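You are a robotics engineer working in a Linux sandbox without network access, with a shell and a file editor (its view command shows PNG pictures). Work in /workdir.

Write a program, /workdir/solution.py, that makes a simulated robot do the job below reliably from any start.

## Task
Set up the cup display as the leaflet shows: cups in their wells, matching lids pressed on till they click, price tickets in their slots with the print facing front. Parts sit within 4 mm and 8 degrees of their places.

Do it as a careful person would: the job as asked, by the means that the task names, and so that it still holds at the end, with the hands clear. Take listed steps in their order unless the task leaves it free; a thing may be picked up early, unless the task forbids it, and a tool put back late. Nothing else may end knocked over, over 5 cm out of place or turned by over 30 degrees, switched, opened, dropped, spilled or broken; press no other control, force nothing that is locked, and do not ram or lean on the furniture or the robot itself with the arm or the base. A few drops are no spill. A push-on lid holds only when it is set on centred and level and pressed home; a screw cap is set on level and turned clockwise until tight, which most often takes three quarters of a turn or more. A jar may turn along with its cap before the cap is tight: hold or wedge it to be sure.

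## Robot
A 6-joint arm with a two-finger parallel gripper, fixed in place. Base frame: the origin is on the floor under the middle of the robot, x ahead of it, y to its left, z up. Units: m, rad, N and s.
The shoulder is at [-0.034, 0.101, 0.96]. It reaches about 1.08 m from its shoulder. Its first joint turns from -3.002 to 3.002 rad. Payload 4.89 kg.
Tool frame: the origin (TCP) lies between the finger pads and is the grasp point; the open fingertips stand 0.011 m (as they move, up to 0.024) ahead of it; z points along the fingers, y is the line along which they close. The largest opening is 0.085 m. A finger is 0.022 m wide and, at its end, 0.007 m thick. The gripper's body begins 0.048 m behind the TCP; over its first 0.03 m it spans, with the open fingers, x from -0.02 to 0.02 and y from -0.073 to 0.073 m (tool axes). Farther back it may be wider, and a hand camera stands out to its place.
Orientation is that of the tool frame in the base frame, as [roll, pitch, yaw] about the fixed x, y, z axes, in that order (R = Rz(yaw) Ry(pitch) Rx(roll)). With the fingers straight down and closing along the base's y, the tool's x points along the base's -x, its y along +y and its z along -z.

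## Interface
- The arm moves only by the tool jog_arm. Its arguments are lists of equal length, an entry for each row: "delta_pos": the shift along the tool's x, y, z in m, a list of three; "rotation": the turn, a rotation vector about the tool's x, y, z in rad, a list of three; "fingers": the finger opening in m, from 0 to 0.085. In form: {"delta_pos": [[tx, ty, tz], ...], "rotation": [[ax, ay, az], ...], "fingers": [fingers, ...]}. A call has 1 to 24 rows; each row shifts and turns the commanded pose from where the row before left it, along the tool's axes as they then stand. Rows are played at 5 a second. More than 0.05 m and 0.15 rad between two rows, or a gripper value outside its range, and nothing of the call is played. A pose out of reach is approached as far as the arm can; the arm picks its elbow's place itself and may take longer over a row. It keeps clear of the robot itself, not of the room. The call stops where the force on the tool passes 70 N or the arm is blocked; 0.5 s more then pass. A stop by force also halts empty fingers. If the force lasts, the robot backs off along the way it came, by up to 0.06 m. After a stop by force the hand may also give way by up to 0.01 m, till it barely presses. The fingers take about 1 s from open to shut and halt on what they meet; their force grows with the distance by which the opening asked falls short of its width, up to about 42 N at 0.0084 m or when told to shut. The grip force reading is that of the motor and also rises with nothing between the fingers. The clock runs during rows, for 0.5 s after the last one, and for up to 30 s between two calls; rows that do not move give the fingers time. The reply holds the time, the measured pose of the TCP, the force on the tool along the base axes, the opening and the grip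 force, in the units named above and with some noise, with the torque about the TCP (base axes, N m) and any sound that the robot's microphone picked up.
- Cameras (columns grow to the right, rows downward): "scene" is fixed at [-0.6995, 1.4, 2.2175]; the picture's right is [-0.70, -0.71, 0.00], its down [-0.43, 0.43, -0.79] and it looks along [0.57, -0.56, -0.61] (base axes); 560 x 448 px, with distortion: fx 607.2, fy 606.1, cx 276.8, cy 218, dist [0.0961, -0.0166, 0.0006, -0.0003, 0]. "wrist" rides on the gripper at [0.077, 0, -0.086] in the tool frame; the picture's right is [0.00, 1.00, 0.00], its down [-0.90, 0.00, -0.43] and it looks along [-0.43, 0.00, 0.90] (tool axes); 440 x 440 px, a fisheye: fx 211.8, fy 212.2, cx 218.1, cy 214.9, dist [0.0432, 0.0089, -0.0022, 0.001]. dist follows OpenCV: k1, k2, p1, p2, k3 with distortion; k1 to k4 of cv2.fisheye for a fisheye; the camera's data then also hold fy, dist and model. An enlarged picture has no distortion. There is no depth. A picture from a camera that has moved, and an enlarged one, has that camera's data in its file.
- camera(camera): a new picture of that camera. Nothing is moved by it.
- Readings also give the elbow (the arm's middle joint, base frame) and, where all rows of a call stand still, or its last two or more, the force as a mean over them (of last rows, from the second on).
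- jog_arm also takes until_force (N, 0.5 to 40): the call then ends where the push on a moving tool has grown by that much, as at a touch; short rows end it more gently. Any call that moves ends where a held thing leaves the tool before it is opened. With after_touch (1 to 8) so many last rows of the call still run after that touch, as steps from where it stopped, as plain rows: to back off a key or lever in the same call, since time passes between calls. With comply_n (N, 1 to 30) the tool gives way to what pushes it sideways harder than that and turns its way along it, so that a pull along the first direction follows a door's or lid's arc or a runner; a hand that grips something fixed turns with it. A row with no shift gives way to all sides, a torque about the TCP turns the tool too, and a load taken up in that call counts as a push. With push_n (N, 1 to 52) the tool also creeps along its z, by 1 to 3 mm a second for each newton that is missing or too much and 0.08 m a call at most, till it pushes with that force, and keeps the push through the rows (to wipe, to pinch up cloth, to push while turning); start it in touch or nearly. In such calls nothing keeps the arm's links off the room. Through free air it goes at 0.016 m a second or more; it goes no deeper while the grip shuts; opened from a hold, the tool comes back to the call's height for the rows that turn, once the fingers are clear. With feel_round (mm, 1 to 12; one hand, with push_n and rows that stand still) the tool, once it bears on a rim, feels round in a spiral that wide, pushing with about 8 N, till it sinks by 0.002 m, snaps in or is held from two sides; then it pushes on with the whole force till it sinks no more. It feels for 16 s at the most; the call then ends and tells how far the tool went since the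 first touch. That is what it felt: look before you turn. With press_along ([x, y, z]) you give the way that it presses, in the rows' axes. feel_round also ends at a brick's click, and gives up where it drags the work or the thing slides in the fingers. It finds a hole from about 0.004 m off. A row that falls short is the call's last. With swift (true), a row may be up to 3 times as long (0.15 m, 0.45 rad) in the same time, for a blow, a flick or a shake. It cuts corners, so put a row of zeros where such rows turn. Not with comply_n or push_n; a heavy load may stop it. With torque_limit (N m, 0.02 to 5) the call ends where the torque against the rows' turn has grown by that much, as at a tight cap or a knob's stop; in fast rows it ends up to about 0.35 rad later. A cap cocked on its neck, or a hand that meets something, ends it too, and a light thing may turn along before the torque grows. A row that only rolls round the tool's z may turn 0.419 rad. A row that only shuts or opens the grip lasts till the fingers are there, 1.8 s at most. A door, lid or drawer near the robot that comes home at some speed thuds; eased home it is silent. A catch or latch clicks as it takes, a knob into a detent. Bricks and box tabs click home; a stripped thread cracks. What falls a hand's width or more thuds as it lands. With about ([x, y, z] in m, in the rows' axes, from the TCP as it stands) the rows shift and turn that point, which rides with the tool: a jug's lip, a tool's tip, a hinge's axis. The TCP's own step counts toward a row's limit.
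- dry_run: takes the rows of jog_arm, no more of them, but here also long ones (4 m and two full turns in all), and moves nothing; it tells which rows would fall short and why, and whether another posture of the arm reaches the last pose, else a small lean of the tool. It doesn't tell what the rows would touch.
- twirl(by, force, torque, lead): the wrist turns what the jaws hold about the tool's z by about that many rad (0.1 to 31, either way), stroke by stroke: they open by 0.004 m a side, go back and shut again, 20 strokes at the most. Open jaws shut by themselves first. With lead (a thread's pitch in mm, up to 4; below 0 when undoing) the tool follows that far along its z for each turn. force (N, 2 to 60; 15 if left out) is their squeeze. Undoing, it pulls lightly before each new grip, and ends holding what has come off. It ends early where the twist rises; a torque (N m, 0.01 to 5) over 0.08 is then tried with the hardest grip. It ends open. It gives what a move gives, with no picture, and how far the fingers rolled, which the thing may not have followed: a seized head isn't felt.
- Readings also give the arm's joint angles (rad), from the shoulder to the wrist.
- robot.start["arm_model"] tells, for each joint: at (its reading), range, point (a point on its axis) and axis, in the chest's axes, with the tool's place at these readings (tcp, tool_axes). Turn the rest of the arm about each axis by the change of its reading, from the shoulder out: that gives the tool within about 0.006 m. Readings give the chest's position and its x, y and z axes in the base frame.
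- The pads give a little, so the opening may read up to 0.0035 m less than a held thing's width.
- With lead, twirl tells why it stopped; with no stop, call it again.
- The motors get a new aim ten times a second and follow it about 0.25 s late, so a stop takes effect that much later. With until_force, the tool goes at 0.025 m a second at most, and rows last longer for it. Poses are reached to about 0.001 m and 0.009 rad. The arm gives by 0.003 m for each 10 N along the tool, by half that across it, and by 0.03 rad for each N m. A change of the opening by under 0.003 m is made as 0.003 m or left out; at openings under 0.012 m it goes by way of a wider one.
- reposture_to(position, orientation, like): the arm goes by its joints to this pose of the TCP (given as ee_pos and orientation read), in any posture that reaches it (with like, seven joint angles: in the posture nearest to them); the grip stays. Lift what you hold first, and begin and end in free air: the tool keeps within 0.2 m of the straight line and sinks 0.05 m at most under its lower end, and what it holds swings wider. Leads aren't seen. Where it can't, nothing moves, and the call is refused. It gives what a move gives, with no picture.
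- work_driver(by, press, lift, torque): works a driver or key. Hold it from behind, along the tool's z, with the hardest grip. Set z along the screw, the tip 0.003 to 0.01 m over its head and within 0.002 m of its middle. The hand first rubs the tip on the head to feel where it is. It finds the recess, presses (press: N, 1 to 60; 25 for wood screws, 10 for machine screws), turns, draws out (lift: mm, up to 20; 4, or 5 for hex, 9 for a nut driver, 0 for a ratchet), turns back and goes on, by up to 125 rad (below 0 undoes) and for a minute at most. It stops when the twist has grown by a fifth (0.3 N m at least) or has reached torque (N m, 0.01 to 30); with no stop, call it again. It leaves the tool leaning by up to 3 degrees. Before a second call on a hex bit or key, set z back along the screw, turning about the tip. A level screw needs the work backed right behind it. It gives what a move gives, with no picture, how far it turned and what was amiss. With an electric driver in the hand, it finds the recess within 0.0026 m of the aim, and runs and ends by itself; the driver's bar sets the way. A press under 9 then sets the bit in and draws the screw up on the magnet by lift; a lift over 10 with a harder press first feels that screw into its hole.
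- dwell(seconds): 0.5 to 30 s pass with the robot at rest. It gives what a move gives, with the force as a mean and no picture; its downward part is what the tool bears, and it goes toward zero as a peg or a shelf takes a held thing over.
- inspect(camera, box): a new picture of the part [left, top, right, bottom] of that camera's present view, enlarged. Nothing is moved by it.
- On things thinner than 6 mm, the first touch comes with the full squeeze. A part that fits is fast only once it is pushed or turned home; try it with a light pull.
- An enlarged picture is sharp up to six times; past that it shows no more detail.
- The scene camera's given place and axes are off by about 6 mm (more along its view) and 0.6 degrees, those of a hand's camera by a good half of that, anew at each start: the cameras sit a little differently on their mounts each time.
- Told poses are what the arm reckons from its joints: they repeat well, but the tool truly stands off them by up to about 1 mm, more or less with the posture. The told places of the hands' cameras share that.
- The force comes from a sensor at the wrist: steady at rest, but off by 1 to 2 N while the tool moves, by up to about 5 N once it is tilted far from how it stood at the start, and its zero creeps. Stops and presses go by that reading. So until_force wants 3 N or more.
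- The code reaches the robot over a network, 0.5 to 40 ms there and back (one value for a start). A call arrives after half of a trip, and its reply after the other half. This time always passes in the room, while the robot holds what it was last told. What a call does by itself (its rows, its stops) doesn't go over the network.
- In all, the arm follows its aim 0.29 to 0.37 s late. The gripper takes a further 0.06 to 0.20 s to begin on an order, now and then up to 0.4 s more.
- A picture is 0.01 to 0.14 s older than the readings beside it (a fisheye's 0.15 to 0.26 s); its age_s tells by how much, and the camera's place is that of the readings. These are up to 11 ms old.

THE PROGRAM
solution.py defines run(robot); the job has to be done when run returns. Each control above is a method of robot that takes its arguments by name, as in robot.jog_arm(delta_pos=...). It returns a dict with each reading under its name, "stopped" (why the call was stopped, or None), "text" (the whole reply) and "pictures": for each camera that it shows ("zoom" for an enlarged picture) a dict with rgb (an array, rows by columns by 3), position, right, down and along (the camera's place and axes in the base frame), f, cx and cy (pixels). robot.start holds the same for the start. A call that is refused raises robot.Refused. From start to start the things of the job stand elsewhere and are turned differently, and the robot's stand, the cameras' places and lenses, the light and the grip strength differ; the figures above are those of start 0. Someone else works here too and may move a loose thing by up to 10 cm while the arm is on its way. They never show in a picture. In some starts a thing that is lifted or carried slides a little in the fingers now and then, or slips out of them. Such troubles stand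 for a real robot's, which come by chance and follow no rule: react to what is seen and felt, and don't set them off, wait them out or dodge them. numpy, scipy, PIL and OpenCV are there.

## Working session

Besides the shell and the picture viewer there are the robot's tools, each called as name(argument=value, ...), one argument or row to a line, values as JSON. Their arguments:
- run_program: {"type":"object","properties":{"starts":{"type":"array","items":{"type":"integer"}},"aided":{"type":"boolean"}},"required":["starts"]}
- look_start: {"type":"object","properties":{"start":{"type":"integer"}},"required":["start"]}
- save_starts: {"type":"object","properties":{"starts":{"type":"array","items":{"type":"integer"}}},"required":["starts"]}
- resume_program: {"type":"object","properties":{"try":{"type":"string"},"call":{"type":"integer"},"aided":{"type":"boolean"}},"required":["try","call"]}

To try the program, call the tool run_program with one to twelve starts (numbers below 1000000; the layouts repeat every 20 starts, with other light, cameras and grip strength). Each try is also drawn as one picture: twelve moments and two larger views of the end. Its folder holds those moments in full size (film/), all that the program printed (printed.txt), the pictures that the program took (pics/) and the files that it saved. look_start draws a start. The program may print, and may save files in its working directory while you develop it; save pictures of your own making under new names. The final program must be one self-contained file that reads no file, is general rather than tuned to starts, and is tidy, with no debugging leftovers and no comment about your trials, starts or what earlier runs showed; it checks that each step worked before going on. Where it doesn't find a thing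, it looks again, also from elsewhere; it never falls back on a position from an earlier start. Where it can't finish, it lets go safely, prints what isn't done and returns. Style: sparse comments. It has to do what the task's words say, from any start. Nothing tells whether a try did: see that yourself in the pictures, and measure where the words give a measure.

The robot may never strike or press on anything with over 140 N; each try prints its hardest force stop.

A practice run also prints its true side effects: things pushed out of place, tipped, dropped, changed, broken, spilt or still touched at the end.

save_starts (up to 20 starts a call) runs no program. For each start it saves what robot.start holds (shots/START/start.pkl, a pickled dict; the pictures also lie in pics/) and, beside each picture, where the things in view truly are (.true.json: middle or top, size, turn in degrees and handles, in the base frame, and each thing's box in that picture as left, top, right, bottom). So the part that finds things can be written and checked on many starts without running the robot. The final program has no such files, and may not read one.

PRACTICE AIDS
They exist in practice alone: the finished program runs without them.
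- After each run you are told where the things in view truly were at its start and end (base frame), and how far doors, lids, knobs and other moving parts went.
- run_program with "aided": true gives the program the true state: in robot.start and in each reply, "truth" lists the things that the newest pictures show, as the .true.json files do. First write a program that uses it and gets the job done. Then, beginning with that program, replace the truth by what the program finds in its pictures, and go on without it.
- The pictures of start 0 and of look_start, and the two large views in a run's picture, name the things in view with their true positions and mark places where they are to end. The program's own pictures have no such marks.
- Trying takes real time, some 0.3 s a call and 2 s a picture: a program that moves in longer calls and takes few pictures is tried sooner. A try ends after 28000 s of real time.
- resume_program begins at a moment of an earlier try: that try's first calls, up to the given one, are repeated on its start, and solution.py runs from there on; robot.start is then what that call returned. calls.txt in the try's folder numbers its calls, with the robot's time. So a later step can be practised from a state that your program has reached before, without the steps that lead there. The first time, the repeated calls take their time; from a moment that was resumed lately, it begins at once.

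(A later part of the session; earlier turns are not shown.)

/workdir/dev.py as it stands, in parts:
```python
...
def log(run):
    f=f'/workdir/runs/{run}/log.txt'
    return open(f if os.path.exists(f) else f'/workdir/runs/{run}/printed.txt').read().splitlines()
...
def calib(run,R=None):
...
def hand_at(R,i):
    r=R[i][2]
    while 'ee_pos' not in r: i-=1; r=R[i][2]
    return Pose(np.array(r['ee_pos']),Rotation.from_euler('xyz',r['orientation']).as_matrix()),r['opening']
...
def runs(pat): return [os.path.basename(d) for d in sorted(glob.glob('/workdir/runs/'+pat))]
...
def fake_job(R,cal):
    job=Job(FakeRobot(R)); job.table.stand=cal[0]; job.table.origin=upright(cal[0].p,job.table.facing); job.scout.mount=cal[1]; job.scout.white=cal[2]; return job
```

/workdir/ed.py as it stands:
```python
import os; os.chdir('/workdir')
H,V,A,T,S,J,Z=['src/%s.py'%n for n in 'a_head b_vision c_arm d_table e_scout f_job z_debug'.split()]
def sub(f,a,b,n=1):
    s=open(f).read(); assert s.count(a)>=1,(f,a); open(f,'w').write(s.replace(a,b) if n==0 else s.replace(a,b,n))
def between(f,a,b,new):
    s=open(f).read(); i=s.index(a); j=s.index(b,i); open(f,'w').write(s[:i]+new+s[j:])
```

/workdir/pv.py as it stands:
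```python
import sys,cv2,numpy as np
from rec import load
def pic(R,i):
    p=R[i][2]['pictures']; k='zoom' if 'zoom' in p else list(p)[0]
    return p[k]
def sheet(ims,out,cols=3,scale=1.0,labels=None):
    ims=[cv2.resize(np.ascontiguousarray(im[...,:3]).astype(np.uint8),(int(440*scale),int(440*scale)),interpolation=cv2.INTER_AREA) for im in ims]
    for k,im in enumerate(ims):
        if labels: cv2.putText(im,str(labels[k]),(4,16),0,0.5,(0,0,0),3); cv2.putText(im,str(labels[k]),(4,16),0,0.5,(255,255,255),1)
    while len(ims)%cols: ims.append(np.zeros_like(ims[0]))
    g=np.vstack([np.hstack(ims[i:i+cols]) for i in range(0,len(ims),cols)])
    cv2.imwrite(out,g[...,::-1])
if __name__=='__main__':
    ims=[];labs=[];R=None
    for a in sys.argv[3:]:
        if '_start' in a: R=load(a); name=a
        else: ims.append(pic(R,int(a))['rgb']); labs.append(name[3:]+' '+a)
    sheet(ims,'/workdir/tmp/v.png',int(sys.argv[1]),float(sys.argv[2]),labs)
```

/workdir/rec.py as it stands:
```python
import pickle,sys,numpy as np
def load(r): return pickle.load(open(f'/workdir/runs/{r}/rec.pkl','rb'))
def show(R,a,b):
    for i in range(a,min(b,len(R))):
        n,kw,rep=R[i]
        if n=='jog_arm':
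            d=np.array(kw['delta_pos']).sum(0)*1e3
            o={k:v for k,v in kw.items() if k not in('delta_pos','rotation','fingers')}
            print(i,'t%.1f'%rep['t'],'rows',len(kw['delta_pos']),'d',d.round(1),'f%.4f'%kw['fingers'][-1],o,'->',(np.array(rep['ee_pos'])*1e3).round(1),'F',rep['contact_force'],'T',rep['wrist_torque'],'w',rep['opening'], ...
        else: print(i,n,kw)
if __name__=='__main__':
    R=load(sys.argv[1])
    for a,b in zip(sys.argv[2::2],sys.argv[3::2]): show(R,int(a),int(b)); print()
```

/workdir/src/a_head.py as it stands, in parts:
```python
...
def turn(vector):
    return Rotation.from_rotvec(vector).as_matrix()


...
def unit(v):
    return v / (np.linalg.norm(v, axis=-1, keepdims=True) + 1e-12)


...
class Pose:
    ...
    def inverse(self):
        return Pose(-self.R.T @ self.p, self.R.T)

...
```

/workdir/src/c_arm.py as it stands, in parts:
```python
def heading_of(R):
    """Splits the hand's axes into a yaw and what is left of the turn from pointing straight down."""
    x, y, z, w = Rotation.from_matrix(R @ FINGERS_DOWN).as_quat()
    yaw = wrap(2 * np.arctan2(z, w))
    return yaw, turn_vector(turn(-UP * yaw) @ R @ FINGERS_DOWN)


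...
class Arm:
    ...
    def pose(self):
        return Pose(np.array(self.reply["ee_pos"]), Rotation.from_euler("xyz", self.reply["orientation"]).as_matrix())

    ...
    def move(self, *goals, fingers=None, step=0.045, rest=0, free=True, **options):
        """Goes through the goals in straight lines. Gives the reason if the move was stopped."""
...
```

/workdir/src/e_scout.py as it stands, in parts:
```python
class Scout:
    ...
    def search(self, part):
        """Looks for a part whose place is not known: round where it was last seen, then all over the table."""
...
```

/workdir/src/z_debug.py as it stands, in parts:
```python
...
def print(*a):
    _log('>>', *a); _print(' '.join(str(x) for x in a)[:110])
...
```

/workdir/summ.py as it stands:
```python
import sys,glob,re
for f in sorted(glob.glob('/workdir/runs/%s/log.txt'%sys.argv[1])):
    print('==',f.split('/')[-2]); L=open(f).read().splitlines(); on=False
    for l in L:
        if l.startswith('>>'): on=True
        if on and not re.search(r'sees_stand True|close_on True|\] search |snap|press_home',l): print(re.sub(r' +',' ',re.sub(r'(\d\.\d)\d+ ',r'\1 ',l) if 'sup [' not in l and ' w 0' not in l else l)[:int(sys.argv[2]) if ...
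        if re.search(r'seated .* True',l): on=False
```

run_program(
  starts=[7,11,4,12],
)

```text
start 7: the program ran to its end; ended at 1746 s after 1106 calls; force stops 0; side effects: none; picture: runs/017_start7/film.png
truly, at the start (base frame, m): yellow cup middle [0.7, 0.402, 0.749], turned -145.0 degrees; red cup middle [0.62, 0.307, 0.752], turned -90.0 degrees; green cup middle [0.79, 0.307, 0.754], turned -90.0 degrees; orange cup middle [0.62, 0.39, 0.757], turned -90.0 degrees; blue cup middle [0.79, 0.39, 0.76], turned -90.0 degrees; purple cup middle [0.691, 0.304, 0.762], turned 12.0 degrees; yellow price ticket middle [0.617, 0.065, 0.752], turned -90.0 degrees; red price ticket middle [0.617, -0.066, 0.752], turned -90.0 degrees; green price ticket middle [0.617, 0.195, 0.752], turned -90.0 degrees; orange price ticket middle [0.617, -0.131, 0.752], turned -90.0 degrees; blue price ticket middle [0.617, -0.001, 0.752], turned -90.0 degrees; purple price ticket middle [0.617, 0.13, 0.752], turned -90.0 degrees; yellow lid middle [0.615, -0.328, 0.737], turned -90.0 degrees; red lid middle [0.789, -0.328, 0.737], turned -90.0 degrees; green lid middle [0.702, -0.243, 0.737], turned -90.0 degrees; orange lid middle [0.789, -0.243, 0.737], turned -90.0 degrees
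truly, at the end (base frame, m): yellow cup middle [0.77, 0.202, 0.771], turned -144.0 degrees; red cup middle [0.651, 0.252, 0.75], turned -108.0 degrees; green cup middle [0.772, 0.067, 0.776], turned -89.0 degrees; orange cup middle [0.771, -0.001, 0.779], turned -90.0 degrees; blue cup middle [0.771, -0.071, 0.782], turned -97.0 degrees; purple cup middle [0.773, -0.137, 0.784], turned 17.0 degrees; yellow price ticket middle [0.701, 0.202, 0.755], turned -90.0 degrees; red price ticket middle [0.701, 0.134, 0.755], turned -90.0 degrees; green price ticket middle [0.701, 0.066, 0.755], turned -90.0 degrees; orange price ticket middle [0.701, -0.001, 0.755], turned -90.0 degrees; blue price ticket middle [0.701, -0.071, 0.755], turned -90.0 degrees; purple price ticket middle [0.701, -0.137, 0.755], turned -90.0 degrees; yellow lid middle [0.77, 0.202, 0.787], turned 179.0 degrees; red lid middle [0.789, -0.328, 0.737], turned -90.0 degrees; green lid middle [0.701, -0.266, 0.737], turned 51.0 degrees; orange lid middle [0.771, -0.001, 0.803], turned -107.0 degrees
purple cup: INJECTED drop at 0.60
red cup: INJECTED drop at 0.34
red cup: the hand has no room to take it
red cup: the hand has no room to take it
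red cup: the hand has no room to take it
red cup: the hand has no room to take it
red cup: the hand has no room to take it
red cup: the hand has no room to take it
red cup: the hand has no room to take it
purple lid: INJECTED drop at 0.19
orange lid: INJECTED drop at 0.75
green lid: INJECTED drop at 0.71
green lid: it does not go in
green lid: it does not go in
green lid: it does not go in
green lid: it does not go in
green lid: the hand has no room to put it in
green lid: the way was cut short: stopped in row 3: the arm was blocked; the commanded pose is now the measure
green lid: the way was cut short: stopped in row 12: the arm was blocked (forearm on something outside); the c
yellow lid: INJECTED drop at 0.35
blue ticket: INJECTED drop at 0.50
yellow ticket: INJECTED drop at 0.10
yellow ticket: it does not go in
Not done: red cup, red lid, green lid

start 11: the program ran to its end; ended at 1038 s after 571 calls; force stops 0; side effects: none; picture: runs/017_start11/film.png
truly, at the start (base frame, m): yellow cup middle [0.705, 0.49, 0.749], turned -90.0 degrees; red cup middle [0.637, 0.407, 0.752], turned -27.0 degrees; green cup middle [0.79, 0.407, 0.754], turned -90.0 degrees; orange cup middle [0.62, 0.49, 0.757], turned -90.0 degrees; blue cup middle [0.79, 0.49, 0.76], turned -90.0 degrees; purple cup middle [0.705, 0.407, 0.762], turned -90.0 degrees; yellow price ticket middle [0.617, 0.165, 0.752], turned -90.0 degrees; red price ticket middle [0.617, 0.034, 0.752], turned -90.0 degrees; green price ticket middle [0.617, 0.295, 0.752], turned -90.0 degrees; orange price ticket middle [0.617, -0.031, 0.752], turned -90.0 degrees; blue price ticket middle [0.617, 0.099, 0.752], turned -90.0 degrees; purple price ticket middle [0.617, 0.23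, 0.752], turned -90.0 degrees; yellow lid middle [0.597, -0.247, 0.737], turned 138.0 degrees; red lid middle [0.789, -0.228, 0.737], turned -90.0 degrees; green lid middle [0.702, -0.143, 0.737], turned -90.0 degrees; orange lid middle [0.789, -0.143, 0.737], turned -90.0 degrees
truly, at the end (base frame, m): yellow cup middle [0.77, 0.301, 0.771], turned -90.0 degrees; red cup middle [0.771, 0.234, 0.774], turned -25.0 degrees; green cup middle [0.772, 0.165, 0.776], turned -89.0 degrees; orange cup middle [0.772, 0.099, 0.779], turned -91.0 degrees; blue cup middle [0.772, 0.031, 0.782], turned -90.0 degrees; purple cup middle [0.772, -0.037, 0.784], turned -90.0 degrees; yellow price ticket middle [0.701, 0.302, 0.755], turned -90.0 degrees; red price ticket middle [0.7, 0.234, 0.755], turned -90.0 degrees; green price ticket middle [0.701, 0.166, 0.755], turned -90.0 degrees; orange price ticket middle [0.701, 0.098, 0.755], turned -90.0 degrees; blue price ticket middle [0.701, 0.031, 0.755], turned -90.0 degrees; purple price ticket middle [0.701, -0.037, 0.755], turned -90.0 degrees; yellow lid middle [0.77, 0.301, 0.787], turned 139.0 degrees; red lid middle [0.832, 0.226, 0.737], turned 55.0 degrees; green lid middle [0.772, 0.165, 0.797], turned -80.0 degrees; orange lid middle [0.772, 0.099, 0.803], turned -131.0 degrees
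green cup: INJECTED drop at 0.02
red cup: INJECTED drop at 0.82
green lid: INJECTED drop at 0.88
red lid: INJECTED drop at 0.89
red lid: the hand has no room to take it
red lid: the hand has no room to take it
red lid: the hand has no room to take it
red lid: the hand has no room to take it
red lid: the hand has no room to take it
red lid: the hand has no room to take it
red lid: the hand has no room to take it
orange ticket: INJECTED drop at 0.09
orange ticket: it could not be taken
green ticket: INJECTED drop at -0.12
red ticket: INJECTED drop at 0.79
red ticket: the way was cut short: stopped in row 3: the arm was blocked; the commanded pose is now the measur
Not done: red lid

start 4: the program ran to its end; ended at 1543 s after 952 calls; force stops 0; side effects: none; picture: runs/017_start4/film.png
truly, at the start (base frame, m): yellow cup middle [0.605, 0.44, 0.749], turned -90.0 degrees; red cup middle [0.502, 0.344, 0.752], turned 43.0 degrees; green cup middle [0.69, 0.357, 0.754], turned -90.0 degrees; orange cup middle [0.52, 0.44, 0.757], turned -90.0 degrees; blue cup middle [0.69, 0.44, 0.76], turned -90.0 degrees; purple cup middle [0.605, 0.357, 0.762], turned -90.0 degrees; yellow price ticket middle [0.517, 0.115, 0.752], turned -90.0 degrees; red price ticket middle [0.517, -0.016, 0.752], turned -90.0 degrees; green price ticket middle [0.517, 0.245, 0.752], turned -90.0 degrees; orange price ticket middle [0.517, -0.081, 0.752], turned -90.0 degrees; blue price ticket middle [0.517, 0.049, 0.752], turned -90.0 degrees; purple price ticket middle [0.517, 0.18, 0.752], turned -90.0 degrees; yellow lid middle [0.515, -0.278, 0.737], turned -90.0 degrees; red lid middle [0.689, -0.278, 0.737], turned -90.0 degrees; green lid middle [0.602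, -0.193, 0.737], turned -90.0 degrees; orange lid middle [0.689, -0.193, 0.737], turned -90.0 degrees
truly, at the end (base frame, m): yellow cup middle [0.672, 0.252, 0.771], turned -90.0 degrees; red cup middle [0.67, 0.183, 0.774], turned 46.0 degrees; green cup middle [0.671, 0.116, 0.776], turned -89.0 degrees; orange cup middle [0.671, 0.048, 0.779], turned -89.0 degrees; blue cup middle [0.672, -0.021, 0.782], turned -92.0 degrees; purple cup middle [0.671, -0.087, 0.784], turned -88.0 degrees; yellow price ticket middle [0.601, 0.251, 0.755], turned -90.0 degrees; red price ticket middle [0.601, 0.184, 0.755], turned -90.0 degrees; green price ticket middle [0.601, 0.115, 0.755], turned -90.0 degrees; orange price ticket middle [0.601, 0.048, 0.755], turned -90.0 degrees; blue price ticket middle [0.601, -0.019, 0.755], turned -90.0 degrees; purple price ticket middle [0.601, -0.089, 0.755], turned -90.0 degrees; yellow lid middle [0.543, -0.042, 0.743], turned -116.0 degrees; red lid middle [0.67, 0.183, 0.792], turned -80.0 degrees; green lid middle [0.671, 0.116, 0.797], turned -91.0 degrees; orange lid middle [0.671, 0.048, 0.803], turned -125.0 degrees
purple cup: INJECTED drop at 0.08
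green cup: INJECTED drop at -0.05
purple lid: INJECTED drop at 0.26
blue lid: INJECTED drop at 0.77
blue lid: it does not go in
blue lid: it does not go in
blue lid: it does not go in
blue lid: the hand has no room to put it in
orange lid: INJECTED drop at -0.16
green lid: INJECTED drop at -0.11
yellow lid: INJECTED drop at 0.40
yellow lid: the hand has no room to take it
yellow lid: the hand has no room to take it
yellow lid: the hand has no room to take it
yellow lid: the hand has no room to take it
yellow lid: the hand has no room to take it
yellow lid: the hand has no room to take it
yellow lid: the hand has no room to take it
purple ticket: INJECTED drop at 0.01
purple ticket: the way was cut short: stopped in row 4: the arm was blocked (forearm on something outside); th
green ticket: INJECTED drop at 0.38
yellow ticket: INJECTED drop at -0.17
Not done: yellow lid

start 12: the program ran to its end; ended at 812 s after 477 calls; force stops 0; side effects: none; picture: runs/017_start12/film.png
truly, at the start (base frame, m): yellow cup middle [0.555, 0.39, 0.749], turned -90.0 degrees; red cup middle [0.47, 0.307, 0.752], turned -90.0 degrees; green cup middle [0.64, 0.307, 0.754], turned -90.0 degrees; orange cup middle [0.47, 0.39, 0.757], turned -90.0 degrees; blue cup middle [0.64, 0.39, 0.76], turned -90.0 degrees; purple cup middle [0.555, 0.307, 0.762], turned -90.0 degrees; yellow price ticket middle [0.467, 0.065, 0.752], turned -90.0 degrees; red price ticket middle [0.467, -0.066, 0.752], turned -90.0 degrees; green price ticket middle [0.467, 0.195, 0.752], turned -90.0 degrees; orange price ticket middle [0.467, -0.131, 0.752], turned -90.0 degrees; blue price ticket middle [0.467, -0.001, 0.752], turned -90.0 degrees; purple price ticket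 middle [0.467, 0.13, 0.752], turned -90.0 degrees; yellow lid middle [0.479, -0.341, 0.737], turned -34.0 degrees; red lid middle [0.639, -0.328, 0.737], turned -90.0 degrees; green lid middle [0.538, -0.247, 0.737], turned 5.0 degrees; orange lid middle [0.639, -0.243, 0.737], turned -90.0 degrees
truly, at the end (base frame, m): yellow cup middle [0.62, 0.201, 0.771], turned -89.0 degrees; red cup middle [0.62, 0.134, 0.774], turned -6.0 degrees; green cup middle [0.621, 0.066, 0.776], turned -89.0 degrees; orange cup middle [0.62, -0.001, 0.779], turned -90.0 degrees; blue cup middle [0.62, -0.069, 0.782], turned -94.0 degrees; purple cup middle [0.622, -0.138, 0.784], turned -89.0 degrees; yellow price ticket middle [0.551, 0.202, 0.755], turned -90.0 degrees; red price ticket middle [0.551, 0.134, 0.755], turned -90.0 degrees; green price ticket middle [0.551, 0.066, 0.755], turned -90.0 degrees; orange price ticket middle [0.551, -0.001, 0.755], turned -90.0 degrees; blue price ticket middle [0.551, -0.069, 0.755], turned -90.0 degrees; purple price ticket middle [0.551, -0.137, 0.755], turned -90.0 degrees; yellow lid middle [0.62, 0.201, 0.787], turned -34.0 degrees; red lid middle [0.62, 0.134, 0.792], turned -59.0 degrees; green lid middle [0.621, 0.066, 0.797], turned 5.0 degrees; orange lid middle [0.62, -0.001, 0.803], turned -140.0 degrees
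blue cup: INJECTED drop at 0.09
red cup: the way was cut short: stopped in row 7: the held thing left the tool; the commanded pose is now the 
yellow cup: INJECTED drop at 0.42
blue ticket: INJECTED drop at 0.81
red ticket: INJECTED drop at 0.12
yellow ticket: INJECTED drop at 0.04
The display is set up.
```

```bash
cd /workdir && python3 summ.py '017_start7' 200 2>/dev/null | grep -v "sink short [5-9]" | grep -v "weigh_grip True w 0.04" | sed -E 's/sup \[([^]]{0,30})[^]]*\]/sup [\1]/' | head -64
```

```text
== 017_start7
>> purple cup: INJECTED drop at 0.60
 [41 64s] locate purple cup at [766.41 88.54 749.59] True sup [0.7, 0.69, 0.25, 0.69, 0.3, 0.] [737.09 48.8 798.68] [ -0. -0. 108.6]
 [43 72s] confirm purple cup True sup [0.8] [736.9 48.03 798.59] [ 0. -0. 108.9]
 [46 78s] pick purple cup w 0.0521 f 24 yaw -90 lean -0 final True in_hand [ 0.13 -0. 33.02] [-127.3 -127.3 0. ]
 [48 81s] weigh_grip True w 0.0521 sup [0.77, 0.76] change [ 1.13 0.65 -0.76] [-0.2 -0.3 0. ]
 [51 86s] sink short 1.2 off [0.0 0.54] F [0.6, 0.1, -0.5]
 [54 89s] seated purple cup True sup 0.8 [ 0.1 -0.1 0.41] [ 0.3 -0. -0. ]
>> red cup: INJECTED drop at 0.34
 [114 186s] locate red cup at [650.49 253.12 749.59] True sup [0.18, 0.21, 0.27, 0.76, 0.78, ] [651.09 252.86 752.09] [-100. -7.5 102.9]
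>> red cup: the hand has no room to take it
 [116 189s] confirm yellow cup True sup [0.89] [700.08 402.35 751.89] [0. 0. 0.5]
 [119 195s] pick yellow cup w 0.0363 f 23 yaw -90 lean 0 final True in_hand [ 0.19 0. 23.11] [-127.3 -127.3 0. ]
 [121 198s] weigh_grip True w 0.0363 sup [0.85, 0.85] change [0.03 0.22 0.06] [ 0.1 -0.3 0. ]
 [124 202s] sink short -0.2 off [-0.2 -0.21] F [-0.1, 0.8, 0.0]
 [127 206s] seated yellow cup True sup 0.8 [-0.1 -0.8 -0.16] [-0.2 -0.2 -0. ]
>> red cup: the hand has no room to take it
>> red cup: the hand has no room to take it
>> red cup: the hand has no room to take it
>> red cup: the hand has no room to take it
>> red cup: the hand has no room to take it
>> red cup: the hand has no room to take it
 [130 213s] confirm purple lid True sup [0.99] [ 703.01 -328.6 738.74] [-0. 0. 0.1]
 [133 220s] pick purple lid w 0.0596 f 31 yaw -90 lean -0 final True in_hand [-0.03 -0. 16.45] [127.3 127.3 0. ]
>> purple lid: INJECTED drop at 0.19
 [146 241s] locate purple lid at [ 717.43 -269.12 749.59] True sup [0.4, 0.31, 0.32, 0.89, 0.92, 0] [ 720.21 -268.97 745.05] [ 3.8 10.2 -69
 [148 244s] confirm purple lid True sup [0.85] [ 720.71 -268.92 744.85] [ 3.8 10.2 -69.5]
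 [150 246s] confirm purple lid True sup [0.98] [ 720.96 -269.24 744.57] [ 3.8 10.2 -69.7]
 [153 252s] pick purple lid w 0.0592 f 31 yaw -40 lean -6 final True in_hand [ 0.2 -0. 16.64] [-125.2 -125.2 4.5]
 [155 256s] weigh_grip True w 0.0592 sup [0.98, 0.98] change [-0.02 0.45 0.36] [-0.6 -0.1 0. ]
 [158 260s] sink short 1.1 off [-0.2 -1.18] F [-0.3, -0.1, 1.0]
 [163 266s] seated purple lid True sup 0.9 [ 0.2 -0.5 -0.08] [-0.4 -0. 0. ]
>> orange lid: INJECTED drop at 0.75
 [195 320s] locate orange lid at [771.31 -1.66 805.55] True sup [0.43, 0.85, 0.88, 0.88, 0.85, ] [777.26 -48.3 816.65] [-22.6 -14.5 -93.2]
 [197 323s] confirm orange lid True sup [0.95] [777.35 -48.68 816.5 ] [-22.7 -14.4 -93.8]
 [200 328s] pick orange lid w 0.0531 f 31 yaw -101 lean 11 final True in_hand [ 0.19 -0. 17.71] [120.7 120.7 13.1]
 [202 331s] weigh_grip True w 0.0531 sup [0.79, 0.96] change [-0.87 0.6 0.42] [-0.8 -5.7 -0. ]
 [206 337s] sink short -0.3 off [ 0.2 -0.05] F [0.2, 0.2, 2.5]
 [211 343s] seated orange lid True sup 1.0 [-0.7 -0.1 -1.15] [ 0.2 -0.4 -0. ]
>> green lid: INJECTED drop at 0.71
 [227 374s] locate green lid at [771.5 65.54 799.33] False sup [0.32, -0.33] None
 [235 386s] locate green lid at [711.84 -45.79 749.59] True sup [0.74, 0.77, 0.75, 0.77, 0.65, ] [709.62 -41.69 754.09] [ -97.8 -151.1 0. ]
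 [237 395s] confirm green lid True sup [0.81] [707.44 -42.41 753.57] [ -98.4 -150.7 0. ]
 [242 408s] pick green lid w 0.0487 f 31 yaw -160 lean -57 final False in_hand [-6.18 0. 17.89] [-44.7 -44.7 81.7]
 [249 423s] set_down [ 617.0 -243.5 759.39] [90. 0. 0.]
 [258 438s] locate green lid at [ 621.77 -243.83 749.59] True sup [0.24, 0.19, 0.87, 0.81, 0.87, ] [ 615.85 -244.49 759.43] [-87.5 -26.4 -25.5]
 [260 441s] confirm green lid True sup [0.93] [ 616.15 -243.02 759.1 ] [-87.5 -26.6 -25.4]
 [263 447s] pick green lid w 0.0487 f 31 yaw -89 lean 34 final True in_hand [ 0.41 0. 18.29] [93.5 93.5 49.7]
>> green lid: it does not go in
 [342 541s] locate green lid at [771.5 65.54 799.33] True sup [0.84, 0.79, 0.81, 0.82, 0.78, ] [770.55 69.44 805.65] [177.2 -31.7 0. ]
 [344 546s] confirm green lid True sup [1.0] [770.28 67.7 804.92] [177.2 -31.6 0. ]
 [349 558s] pick green lid w 0.0487 f 31 yaw -90 lean -51 final False in_hand [-4.86 -0. 15.53] [-40.2 -40.2 83.3]
 [355 571s] set_down [ 704.1 -243.7 759.39] [90. 0. 0.]
 [364 586s] locate green lid at [ 707.79 -243.77 749.59] True sup [0.23, 0.24, 0.93, 0.73, 0.93, ] [ 701.99 -244.14 759.57] [-79.2 -50.8 -49.4
 [366 589s] confirm green lid True sup [0.91] [ 701.92 -242.67 758.92] [-79.1 -50.8 -49.3]
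 [368 590s] confirm green lid True sup [0.92] [ 702.3 -243.09 758.96] [-79.1 -50.8 -49.3]
 [371 597s] pick green lid w 0.0496 f 31 yaw -89 lean 34 final True in_hand [-0.3 0. 18.53] [93.6 93.6 49.6]
>> green lid: it does not go in
 [455 696s] locate green lid at [771.5 65.54 799.33] True sup [0.87, 0.75, 0.74, 0.75, 0.73, ] [770.11 68.66 806.45] [179.7 -10.3 0. ]
 [457 702s] confirm green lid True sup [0.81] [770.37 66.6 805.92] [179.7 -10.4 -0. ]
 [462 715s] pick green lid w 0.0496 f 30 yaw -90 lean -52 final False in_hand [-4.3 -0. 15.5] [-40.2 -40.2 83.3]
 [468 727s] set_down [ 704.1 -243.7 759.39] [90. 0. 0.]
 [477 742s] locate green lid at [ 712.32 -244.45 749.59] True sup [0.24, 0.24, 0.89, 0.73, 0.9, 0] [ 706.6 -244.7 759.33] [-77.9 -54.3 -54.4]
 [479 745s] confirm green lid True sup [0.89] [ 706.7 -243.21 759.07] [-77.7 -54.6 -54.2]
```

```bash
cd /workdir && grep -n "locate yellow lid" runs/017_start4/log.txt | sed -E 's/sup \[[^]]*\]//' | cut -c1-150; grep "locate red lid" runs/017_start11/log.txt | sed -E 's/sup \[[^]]*\]//'| cut -c1-150; grep -h "blocked\|left the tool" runs/01[3-7]_*/log.txt | grep '!' | cut -c1-120; python3 - <<'E'
from dev import *
import subprocess
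ims=[]
for run,pat in (('017_start7','locate red cup'),('017_start4','locate yellow lid'),('017_start11','locate red lid')):
    R=load(run); i=[int(re.search(r'\[(\d+) ',l).group(1)) for l in log(run) if pat in l and 'True' in l][-1]
    ins=[k for k in range(i+1) if R[k][0]=='inspect'][-3:]
    ims.append(np.hstack([cv2.resize(np.asarray(pic(R,k)['rgb'])[...,:3],(300,300)) for k in ins]))
cv2.imwrite('tmp/v.png',np.vstack(ims)[...,::-1])
E
```

```text
282:  [677 1049s] locate yellow lid at [541.35 -41.86 748.41] True  [541.16 -41.71 745.7 ] [ -11.8 -160.8    2.3]
  [246 403s] locate red lid at [830.56 225.48 749.43] True  [832.82 226.04 739.42] [-180.    -1.3   -0. ]
   ! 221 360.1 [0.4673, 0.0805, 0.855] stopped in row 4: the held thing left the tool; the commande None
   ! 244 402.9 [0.7092, -0.0175, 0.8352] stopped in row 6: the held thing left the tool; the commande None
   ! 250 402.1 [0.5838, -0.0069, 0.8342] stopped in row 5: the held thing left the tool; the commande None
   ! 313 514.4 [0.5561, -0.0925, 0.8362] stopped in row 18: the held thing left the tool; the command thud
   ! 228 357.8 [0.5073, 0.0236, 0.8075] stopped in row 4: the held thing left the tool; the commande None
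   ! 317 507.1 [0.4907, 0.2591, 0.8116] stopped in row 4: the held thing left the tool; the commande None
   ! 327 525.4 [0.4667, 0.2955, 0.8564] stopped in row 4: the held thing left the tool; the commande None
   ! 355 575.6 [0.4815, 0.07, 0.8342] stopped in row 5: the held thing left the tool; the commande None
   ! 454 821.2 [0.6309, -0.1555, 0.8162] stopped in row 3: the arm was blocked; the commanded pose is None
   ! 456 823.8 [0.6317, -0.1558, 0.8072] stopped in row 3: the arm was blocked; the commanded pose is None
   ! 102 168.4 [0.5485, 0.217, 0.8264] stopped in row 7: the held thing left the tool; the commande None
   ! 720 1131.0 [0.5148, -0.1912, 0.8245] stopped in row 3: the arm was blocked (forearm on something  None
   ! 725 1141.2 [0.514, -0.2022, 0.8136] stopped in row 4: the arm was blocked (forearm on something  None
   ! 727 1144.6 [0.5142, -0.1913, 0.8309] stopped in row 4: the arm was blocked (forearm on something  None
   ! 772 1178.7 [0.7028, -0.2704, 0.8227] stopped in row 3: the arm was blocked (forearm on something  None
   ! 777 1189.3 [0.701, -0.281, 0.7847] stopped in row 3: the arm was blocked; the commanded pose is None
   ! 779 1191.7 [0.7006, -0.2778, 0.8114] stopped in row 2: the arm was blocked; the commanded pose is None
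   ! 793 1220.4 [0.7031, -0.2738, 0.8281] stopped in row 12: the arm was blocked (forearm on something None
```

View /workdir/tmp/v.png

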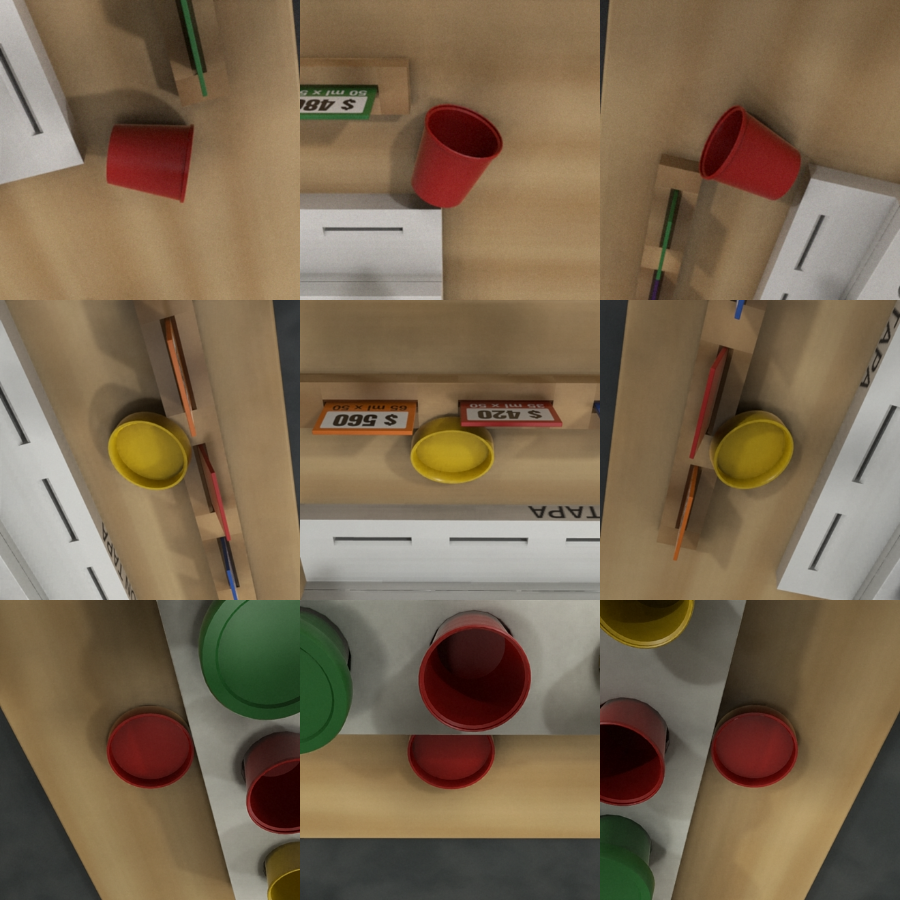

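```bash
cd /workdir && cat > t22.py <<'E'
from dev import *
def chain(R,i):
    m=R[0][2]['arm_model']; ch=np.array(R[0][2]['chest position']); q=R[i][2]['joint angles']
    T=Pose(np.zeros(3),np.eye(3)); out=[]
    for k in range(7):
        p=np.array(m['point'][k]); out.append(T(p)+ch)
        Rk=turn(np.array(m['axis'][k])*(q[k]-m['at'][k])); T=T@Pose(p-Rk@p,Rk)
    return np.array(out),T(np.array(m['tcp']))+ch
if __name__=='__main__':
  for run,idx in (('017_start4',(719,720,725,727)),('017_start7',(771,772,777,779,793)),('017_start11',(453,454,456)),('016_start11',(438,)),('016_start7',(263,))):
    R=load(run)
    for i in idx:
        if 'ee_pos' not in R[i][2]: continue
        h=hand_at(R,i)[0]; P,t=chain(R,i); y,l=heading_of(h.R)
        print(run,i,(h.p*1e3).round(),'yaw %.0f lean'%np.degrees(y),np.degrees(l).round(),'q',np.array(R[i][2]['joint angles']),(R[i][2].get('stopped') or '')[:70]); print('     ',*[(p*1e3).round() for p in P[3:]])
  print(R[0][2]['arm_model']['range'])
E
python3 t22.py
```

```text
017_start4 720 [ 515. -191.  824.] yaw -91 lean [-0. 63. -0.] q [-0.95  0.66  0.    1.69  1.35  1.02  0.33] stopped in row 3: the arm was blocked (forearm on something outside); 
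      [ 216. -209. 1296.] [ 377. -436. 1019.] [ 480. -362. 1019.] [ 513. -317.  889.]
017_start4 725 [ 514. -202.  814.] yaw -91 lean [ 0. 63. -0.] q [-0.97  0.69  0.    1.67  1.35  1.03  0.3 ] stopped in row 4: the arm was blocked (forearm on something outside); 
      [ 219. -220. 1287.] [ 375. -447. 1008.] [ 480. -375. 1008.] [ 511. -329.  878.]
017_start4 727 [ 514. -191.  831.] yaw -91 lean [ 0. 63. -0.] q [-0.96  0.65  0.    1.69  1.33  1.02  0.31] stopped in row 4: the arm was blocked (forearm on something outside); 
      [ 214. -206. 1299.] [ 376. -436. 1026.] [ 480. -363. 1026.] [ 512. -317.  896.]
017_start7 772 [ 703. -270.  823.] yaw -100 lean [ 0. 51. -0.] q [-0.82  0.89  0.    1.2   1.44  0.9   0.68] stopped in row 3: the arm was blocked (forearm on something outside); 
      [ 290. -236. 1228.] [ 523. -485. 1034.] [ 616. -398. 1034.] [ 684. -379.  911.]
017_start7 777 [ 701. -281.  785.] yaw -100 lean [-0. 52. -0.] q [-0.83  0.95  0.    1.18  1.47  0.9   0.67] stopped in row 3: the arm was blocked; the commanded pose is now the m
      [ 299. -251. 1205.] [ 522. -496.  995.] [ 616. -410.  995.] [ 682. -391.  872.]
017_start7 779 [ 701. -278.  811.] yaw -100 lean [-1. 52. -0.] q [-0.83  0.92  0.    1.18  1.42  0.9   0.67] stopped in row 2: the arm was blocked; the commanded pose is now the m
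      [ 294. -244. 1217.] [ 524. -494. 1021.] [ 617. -408. 1021.] [ 683. -387.  897.]
017_start7 793 [ 703. -274.  828.] yaw -90 lean [ 0. 50. -0.] q [-0.79  0.95  0.    1.04  1.28  1.    0.56] stopped in row 12: the arm was blocked (forearm on something outside);
      [ 308. -241. 1207.] [ 560. -496. 1048.] [ 650. -407. 1048.] [ 703. -384.  919.]
017_start11 453 [ 629. -154.  831.] yaw -45 lean [-0. 67.  0.] q [-0.58  1.08  0.    0.86  0.78  1.38  0.09] 
      [ 378. -198. 1160.] [ 685. -397. 1017.] [ 754. -291. 1017.] [ 722. -247.  886.]
017_start11 454 [ 631. -156.  816.] yaw -45 lean [-0. 67. -0.] q [-0.58  1.1   0.    0.87  0.81  1.38  0.09] stopped in row 3: the arm was blocked; the commanded pose is now the m
      [ 381. -200. 1153.] [ 685. -397. 1003.] [ 754. -291. 1003.] [ 723. -248.  872.]
017_start11 456 [ 632. -156.  807.] yaw -45 lean [-0. 67.  0.] q [-0.58  1.11  0.    0.86  0.81  1.38  0.09] stopped in row 3: the arm was blocked; the commanded pose is now the m
      [ 384. -202. 1147.] [ 686. -398.  994.] [ 755. -292.  994.] [ 724. -249.  863.]
016_start11 438 [626. 467. 752.] yaw -88 lean [-0. 63. -0.] q [0.2  1.   0.   1.72 3.01 0.49 1.9 ] 
      [ 409.   77. 1191.] [567. 108. 833.] [542. 233. 833.] [632. 341. 817.]
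016_start7 263 [ 614. -264.  756.] yaw -88 lean [ 4. 51. -0.] q [-0.88  0.88  0.    1.41  1.53  1.02  0.44] 
      [ 273. -248. 1231.] [ 461. -477.  975.] [ 559. -396.  975.] [ 609. -374.  844.]
[[-2.96706, 2.96706], [-1.65806, 1.95477], [0.0, 0.0], [0.03491, 2.86234], [-1.15192, 4.76475], [-2.96706, 2.96706], [-3.05433, 3.05433]]
```

View /workdir/start0/pics/000_scene.png

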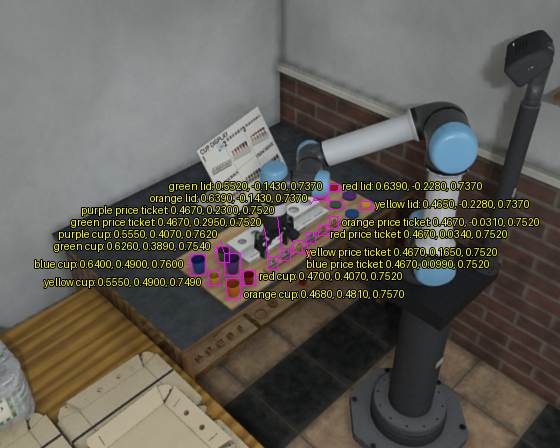

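```bash
cd /workdir && python3 - <<'E'
from ed import *
between(A,'    def reaches(self','    def move(self','''    def wrist_joints(self, pose):
        """Where the wrist's three joints stand at this pose, from the hand to the forearm's end."""
        wrist = pose.p - pose.R[:, 2] * self.tool_length
        x, y, _ = wrist - self.shoulder
        bearing = np.arctan2(y, x) - np.arcsin(self.sidestep / max(np.hypot(x, y), 0.2))
        across = np.array([-np.sin(bearing), np.cos(bearing), 0])
        bend = wrist - self.wrist_link * unit(np.cross(pose.R[:, 2], across))
        return np.array([wrist, bend, bend - self.sidestep * across])

    def reaches(self, pose):
        wrist, bend, forearm_end = self.wrist_joints(pose) - self.shoulder
        yaw, bearing = heading_of(pose.R)[0], np.arctan2(forearm_end[1], forearm_end[0])
        return (np.linalg.norm(wrist[:2]) > 0.25 and np.linalg.norm(forearm_end) < self.stretch - 0.012
                and abs(yaw - bearing) < 2.75 and abs(yaw) < 2.9 and abs(pose.R[:, 2] @ unit(bend - forearm_end)) < 0.92)

''')
E
cat > t23.py <<'E'
from dev import *
from t22 import chain
for run in runs('014_*')+runs('016_*')+runs('017_*'):
    R=load(run); cal=calib(run,R); job=fake_job(R,cal); rows=[]; err=0
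    for i,r in enumerate(R):
        if r[0]!='jog_arm': continue
        h=hand_at(R,i)[0]; P,_=chain(R,i); W=job.arm.wrist_joints(h); err=max(err,abs(W-P[[6,5,4]]).max())
        L=job.table.origin.inverse(W); rows.append([L[:,1].min(),L[:,1].max(),L[:,2].min(),L[:,0].max(),job.table.origin.inverse(P[3])[1]])
    rows=np.array(rows); print(run,'err %.0f'%(err*1e3),'y',(rows[:,0].min()*1e3).round(),(rows[:,1].max()*1e3).round(),'z',(rows[:,2].min()*1e3).round(),'x',(rows[:,3].max()*1e3).round(),'elbow',(rows[:,4].min()*1e3).round())
E
python3 t23.py
```

```text
014_start17 err 101 y -430.0 359.0 z 262.0 x 21.0 elbow -254.0
014_start18 err 101 y -405.0 359.0 z 263.0 x 20.0 elbow -239.0
014_start19 err 101 y -429.0 359.0 z 263.0 x 21.0 elbow -253.0
014_start21 err 101 y -509.0 359.0 z 149.0 x 64.0 elbow -299.0
014_start22 err 101 y -443.0 359.0 z 262.0 x 21.0 elbow -308.0
014_start23 err 101 y -397.0 359.0 z 262.0 x 26.0 elbow -189.0
014_start24 err 101 y -414.0 361.0 z 262.0 x 20.0 elbow -244.0
014_start25 err 101 y -428.0 359.0 z 262.0 x 21.0 elbow -275.0
016_start11 err 101 y -434.0 438.0 z 86.0 x 21.0 elbow -279.0
016_start3 err 101 y -397.0 420.0 z 112.0 x 25.0 elbow -189.0
016_start5 err 101 y -492.0 360.0 z 132.0 x 22.0 elbow -314.0
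016_start7 err 102 y -520.0 442.0 z 167.0 x 20.0 elbow -282.0
017_start11 err 101 y -536.0 359.0 z 114.0 x 40.0 elbow -341.0
017_start12 err 101 y -511.0 470.0 z 150.0 x 21.0 elbow -289.0
017_start4 err 101 y -537.0 456.0 z 127.0 x 21.0 elbow -332.0
017_start7 err 101 y -536.0 452.0 z 92.0 x 81.0 elbow -293.0
```

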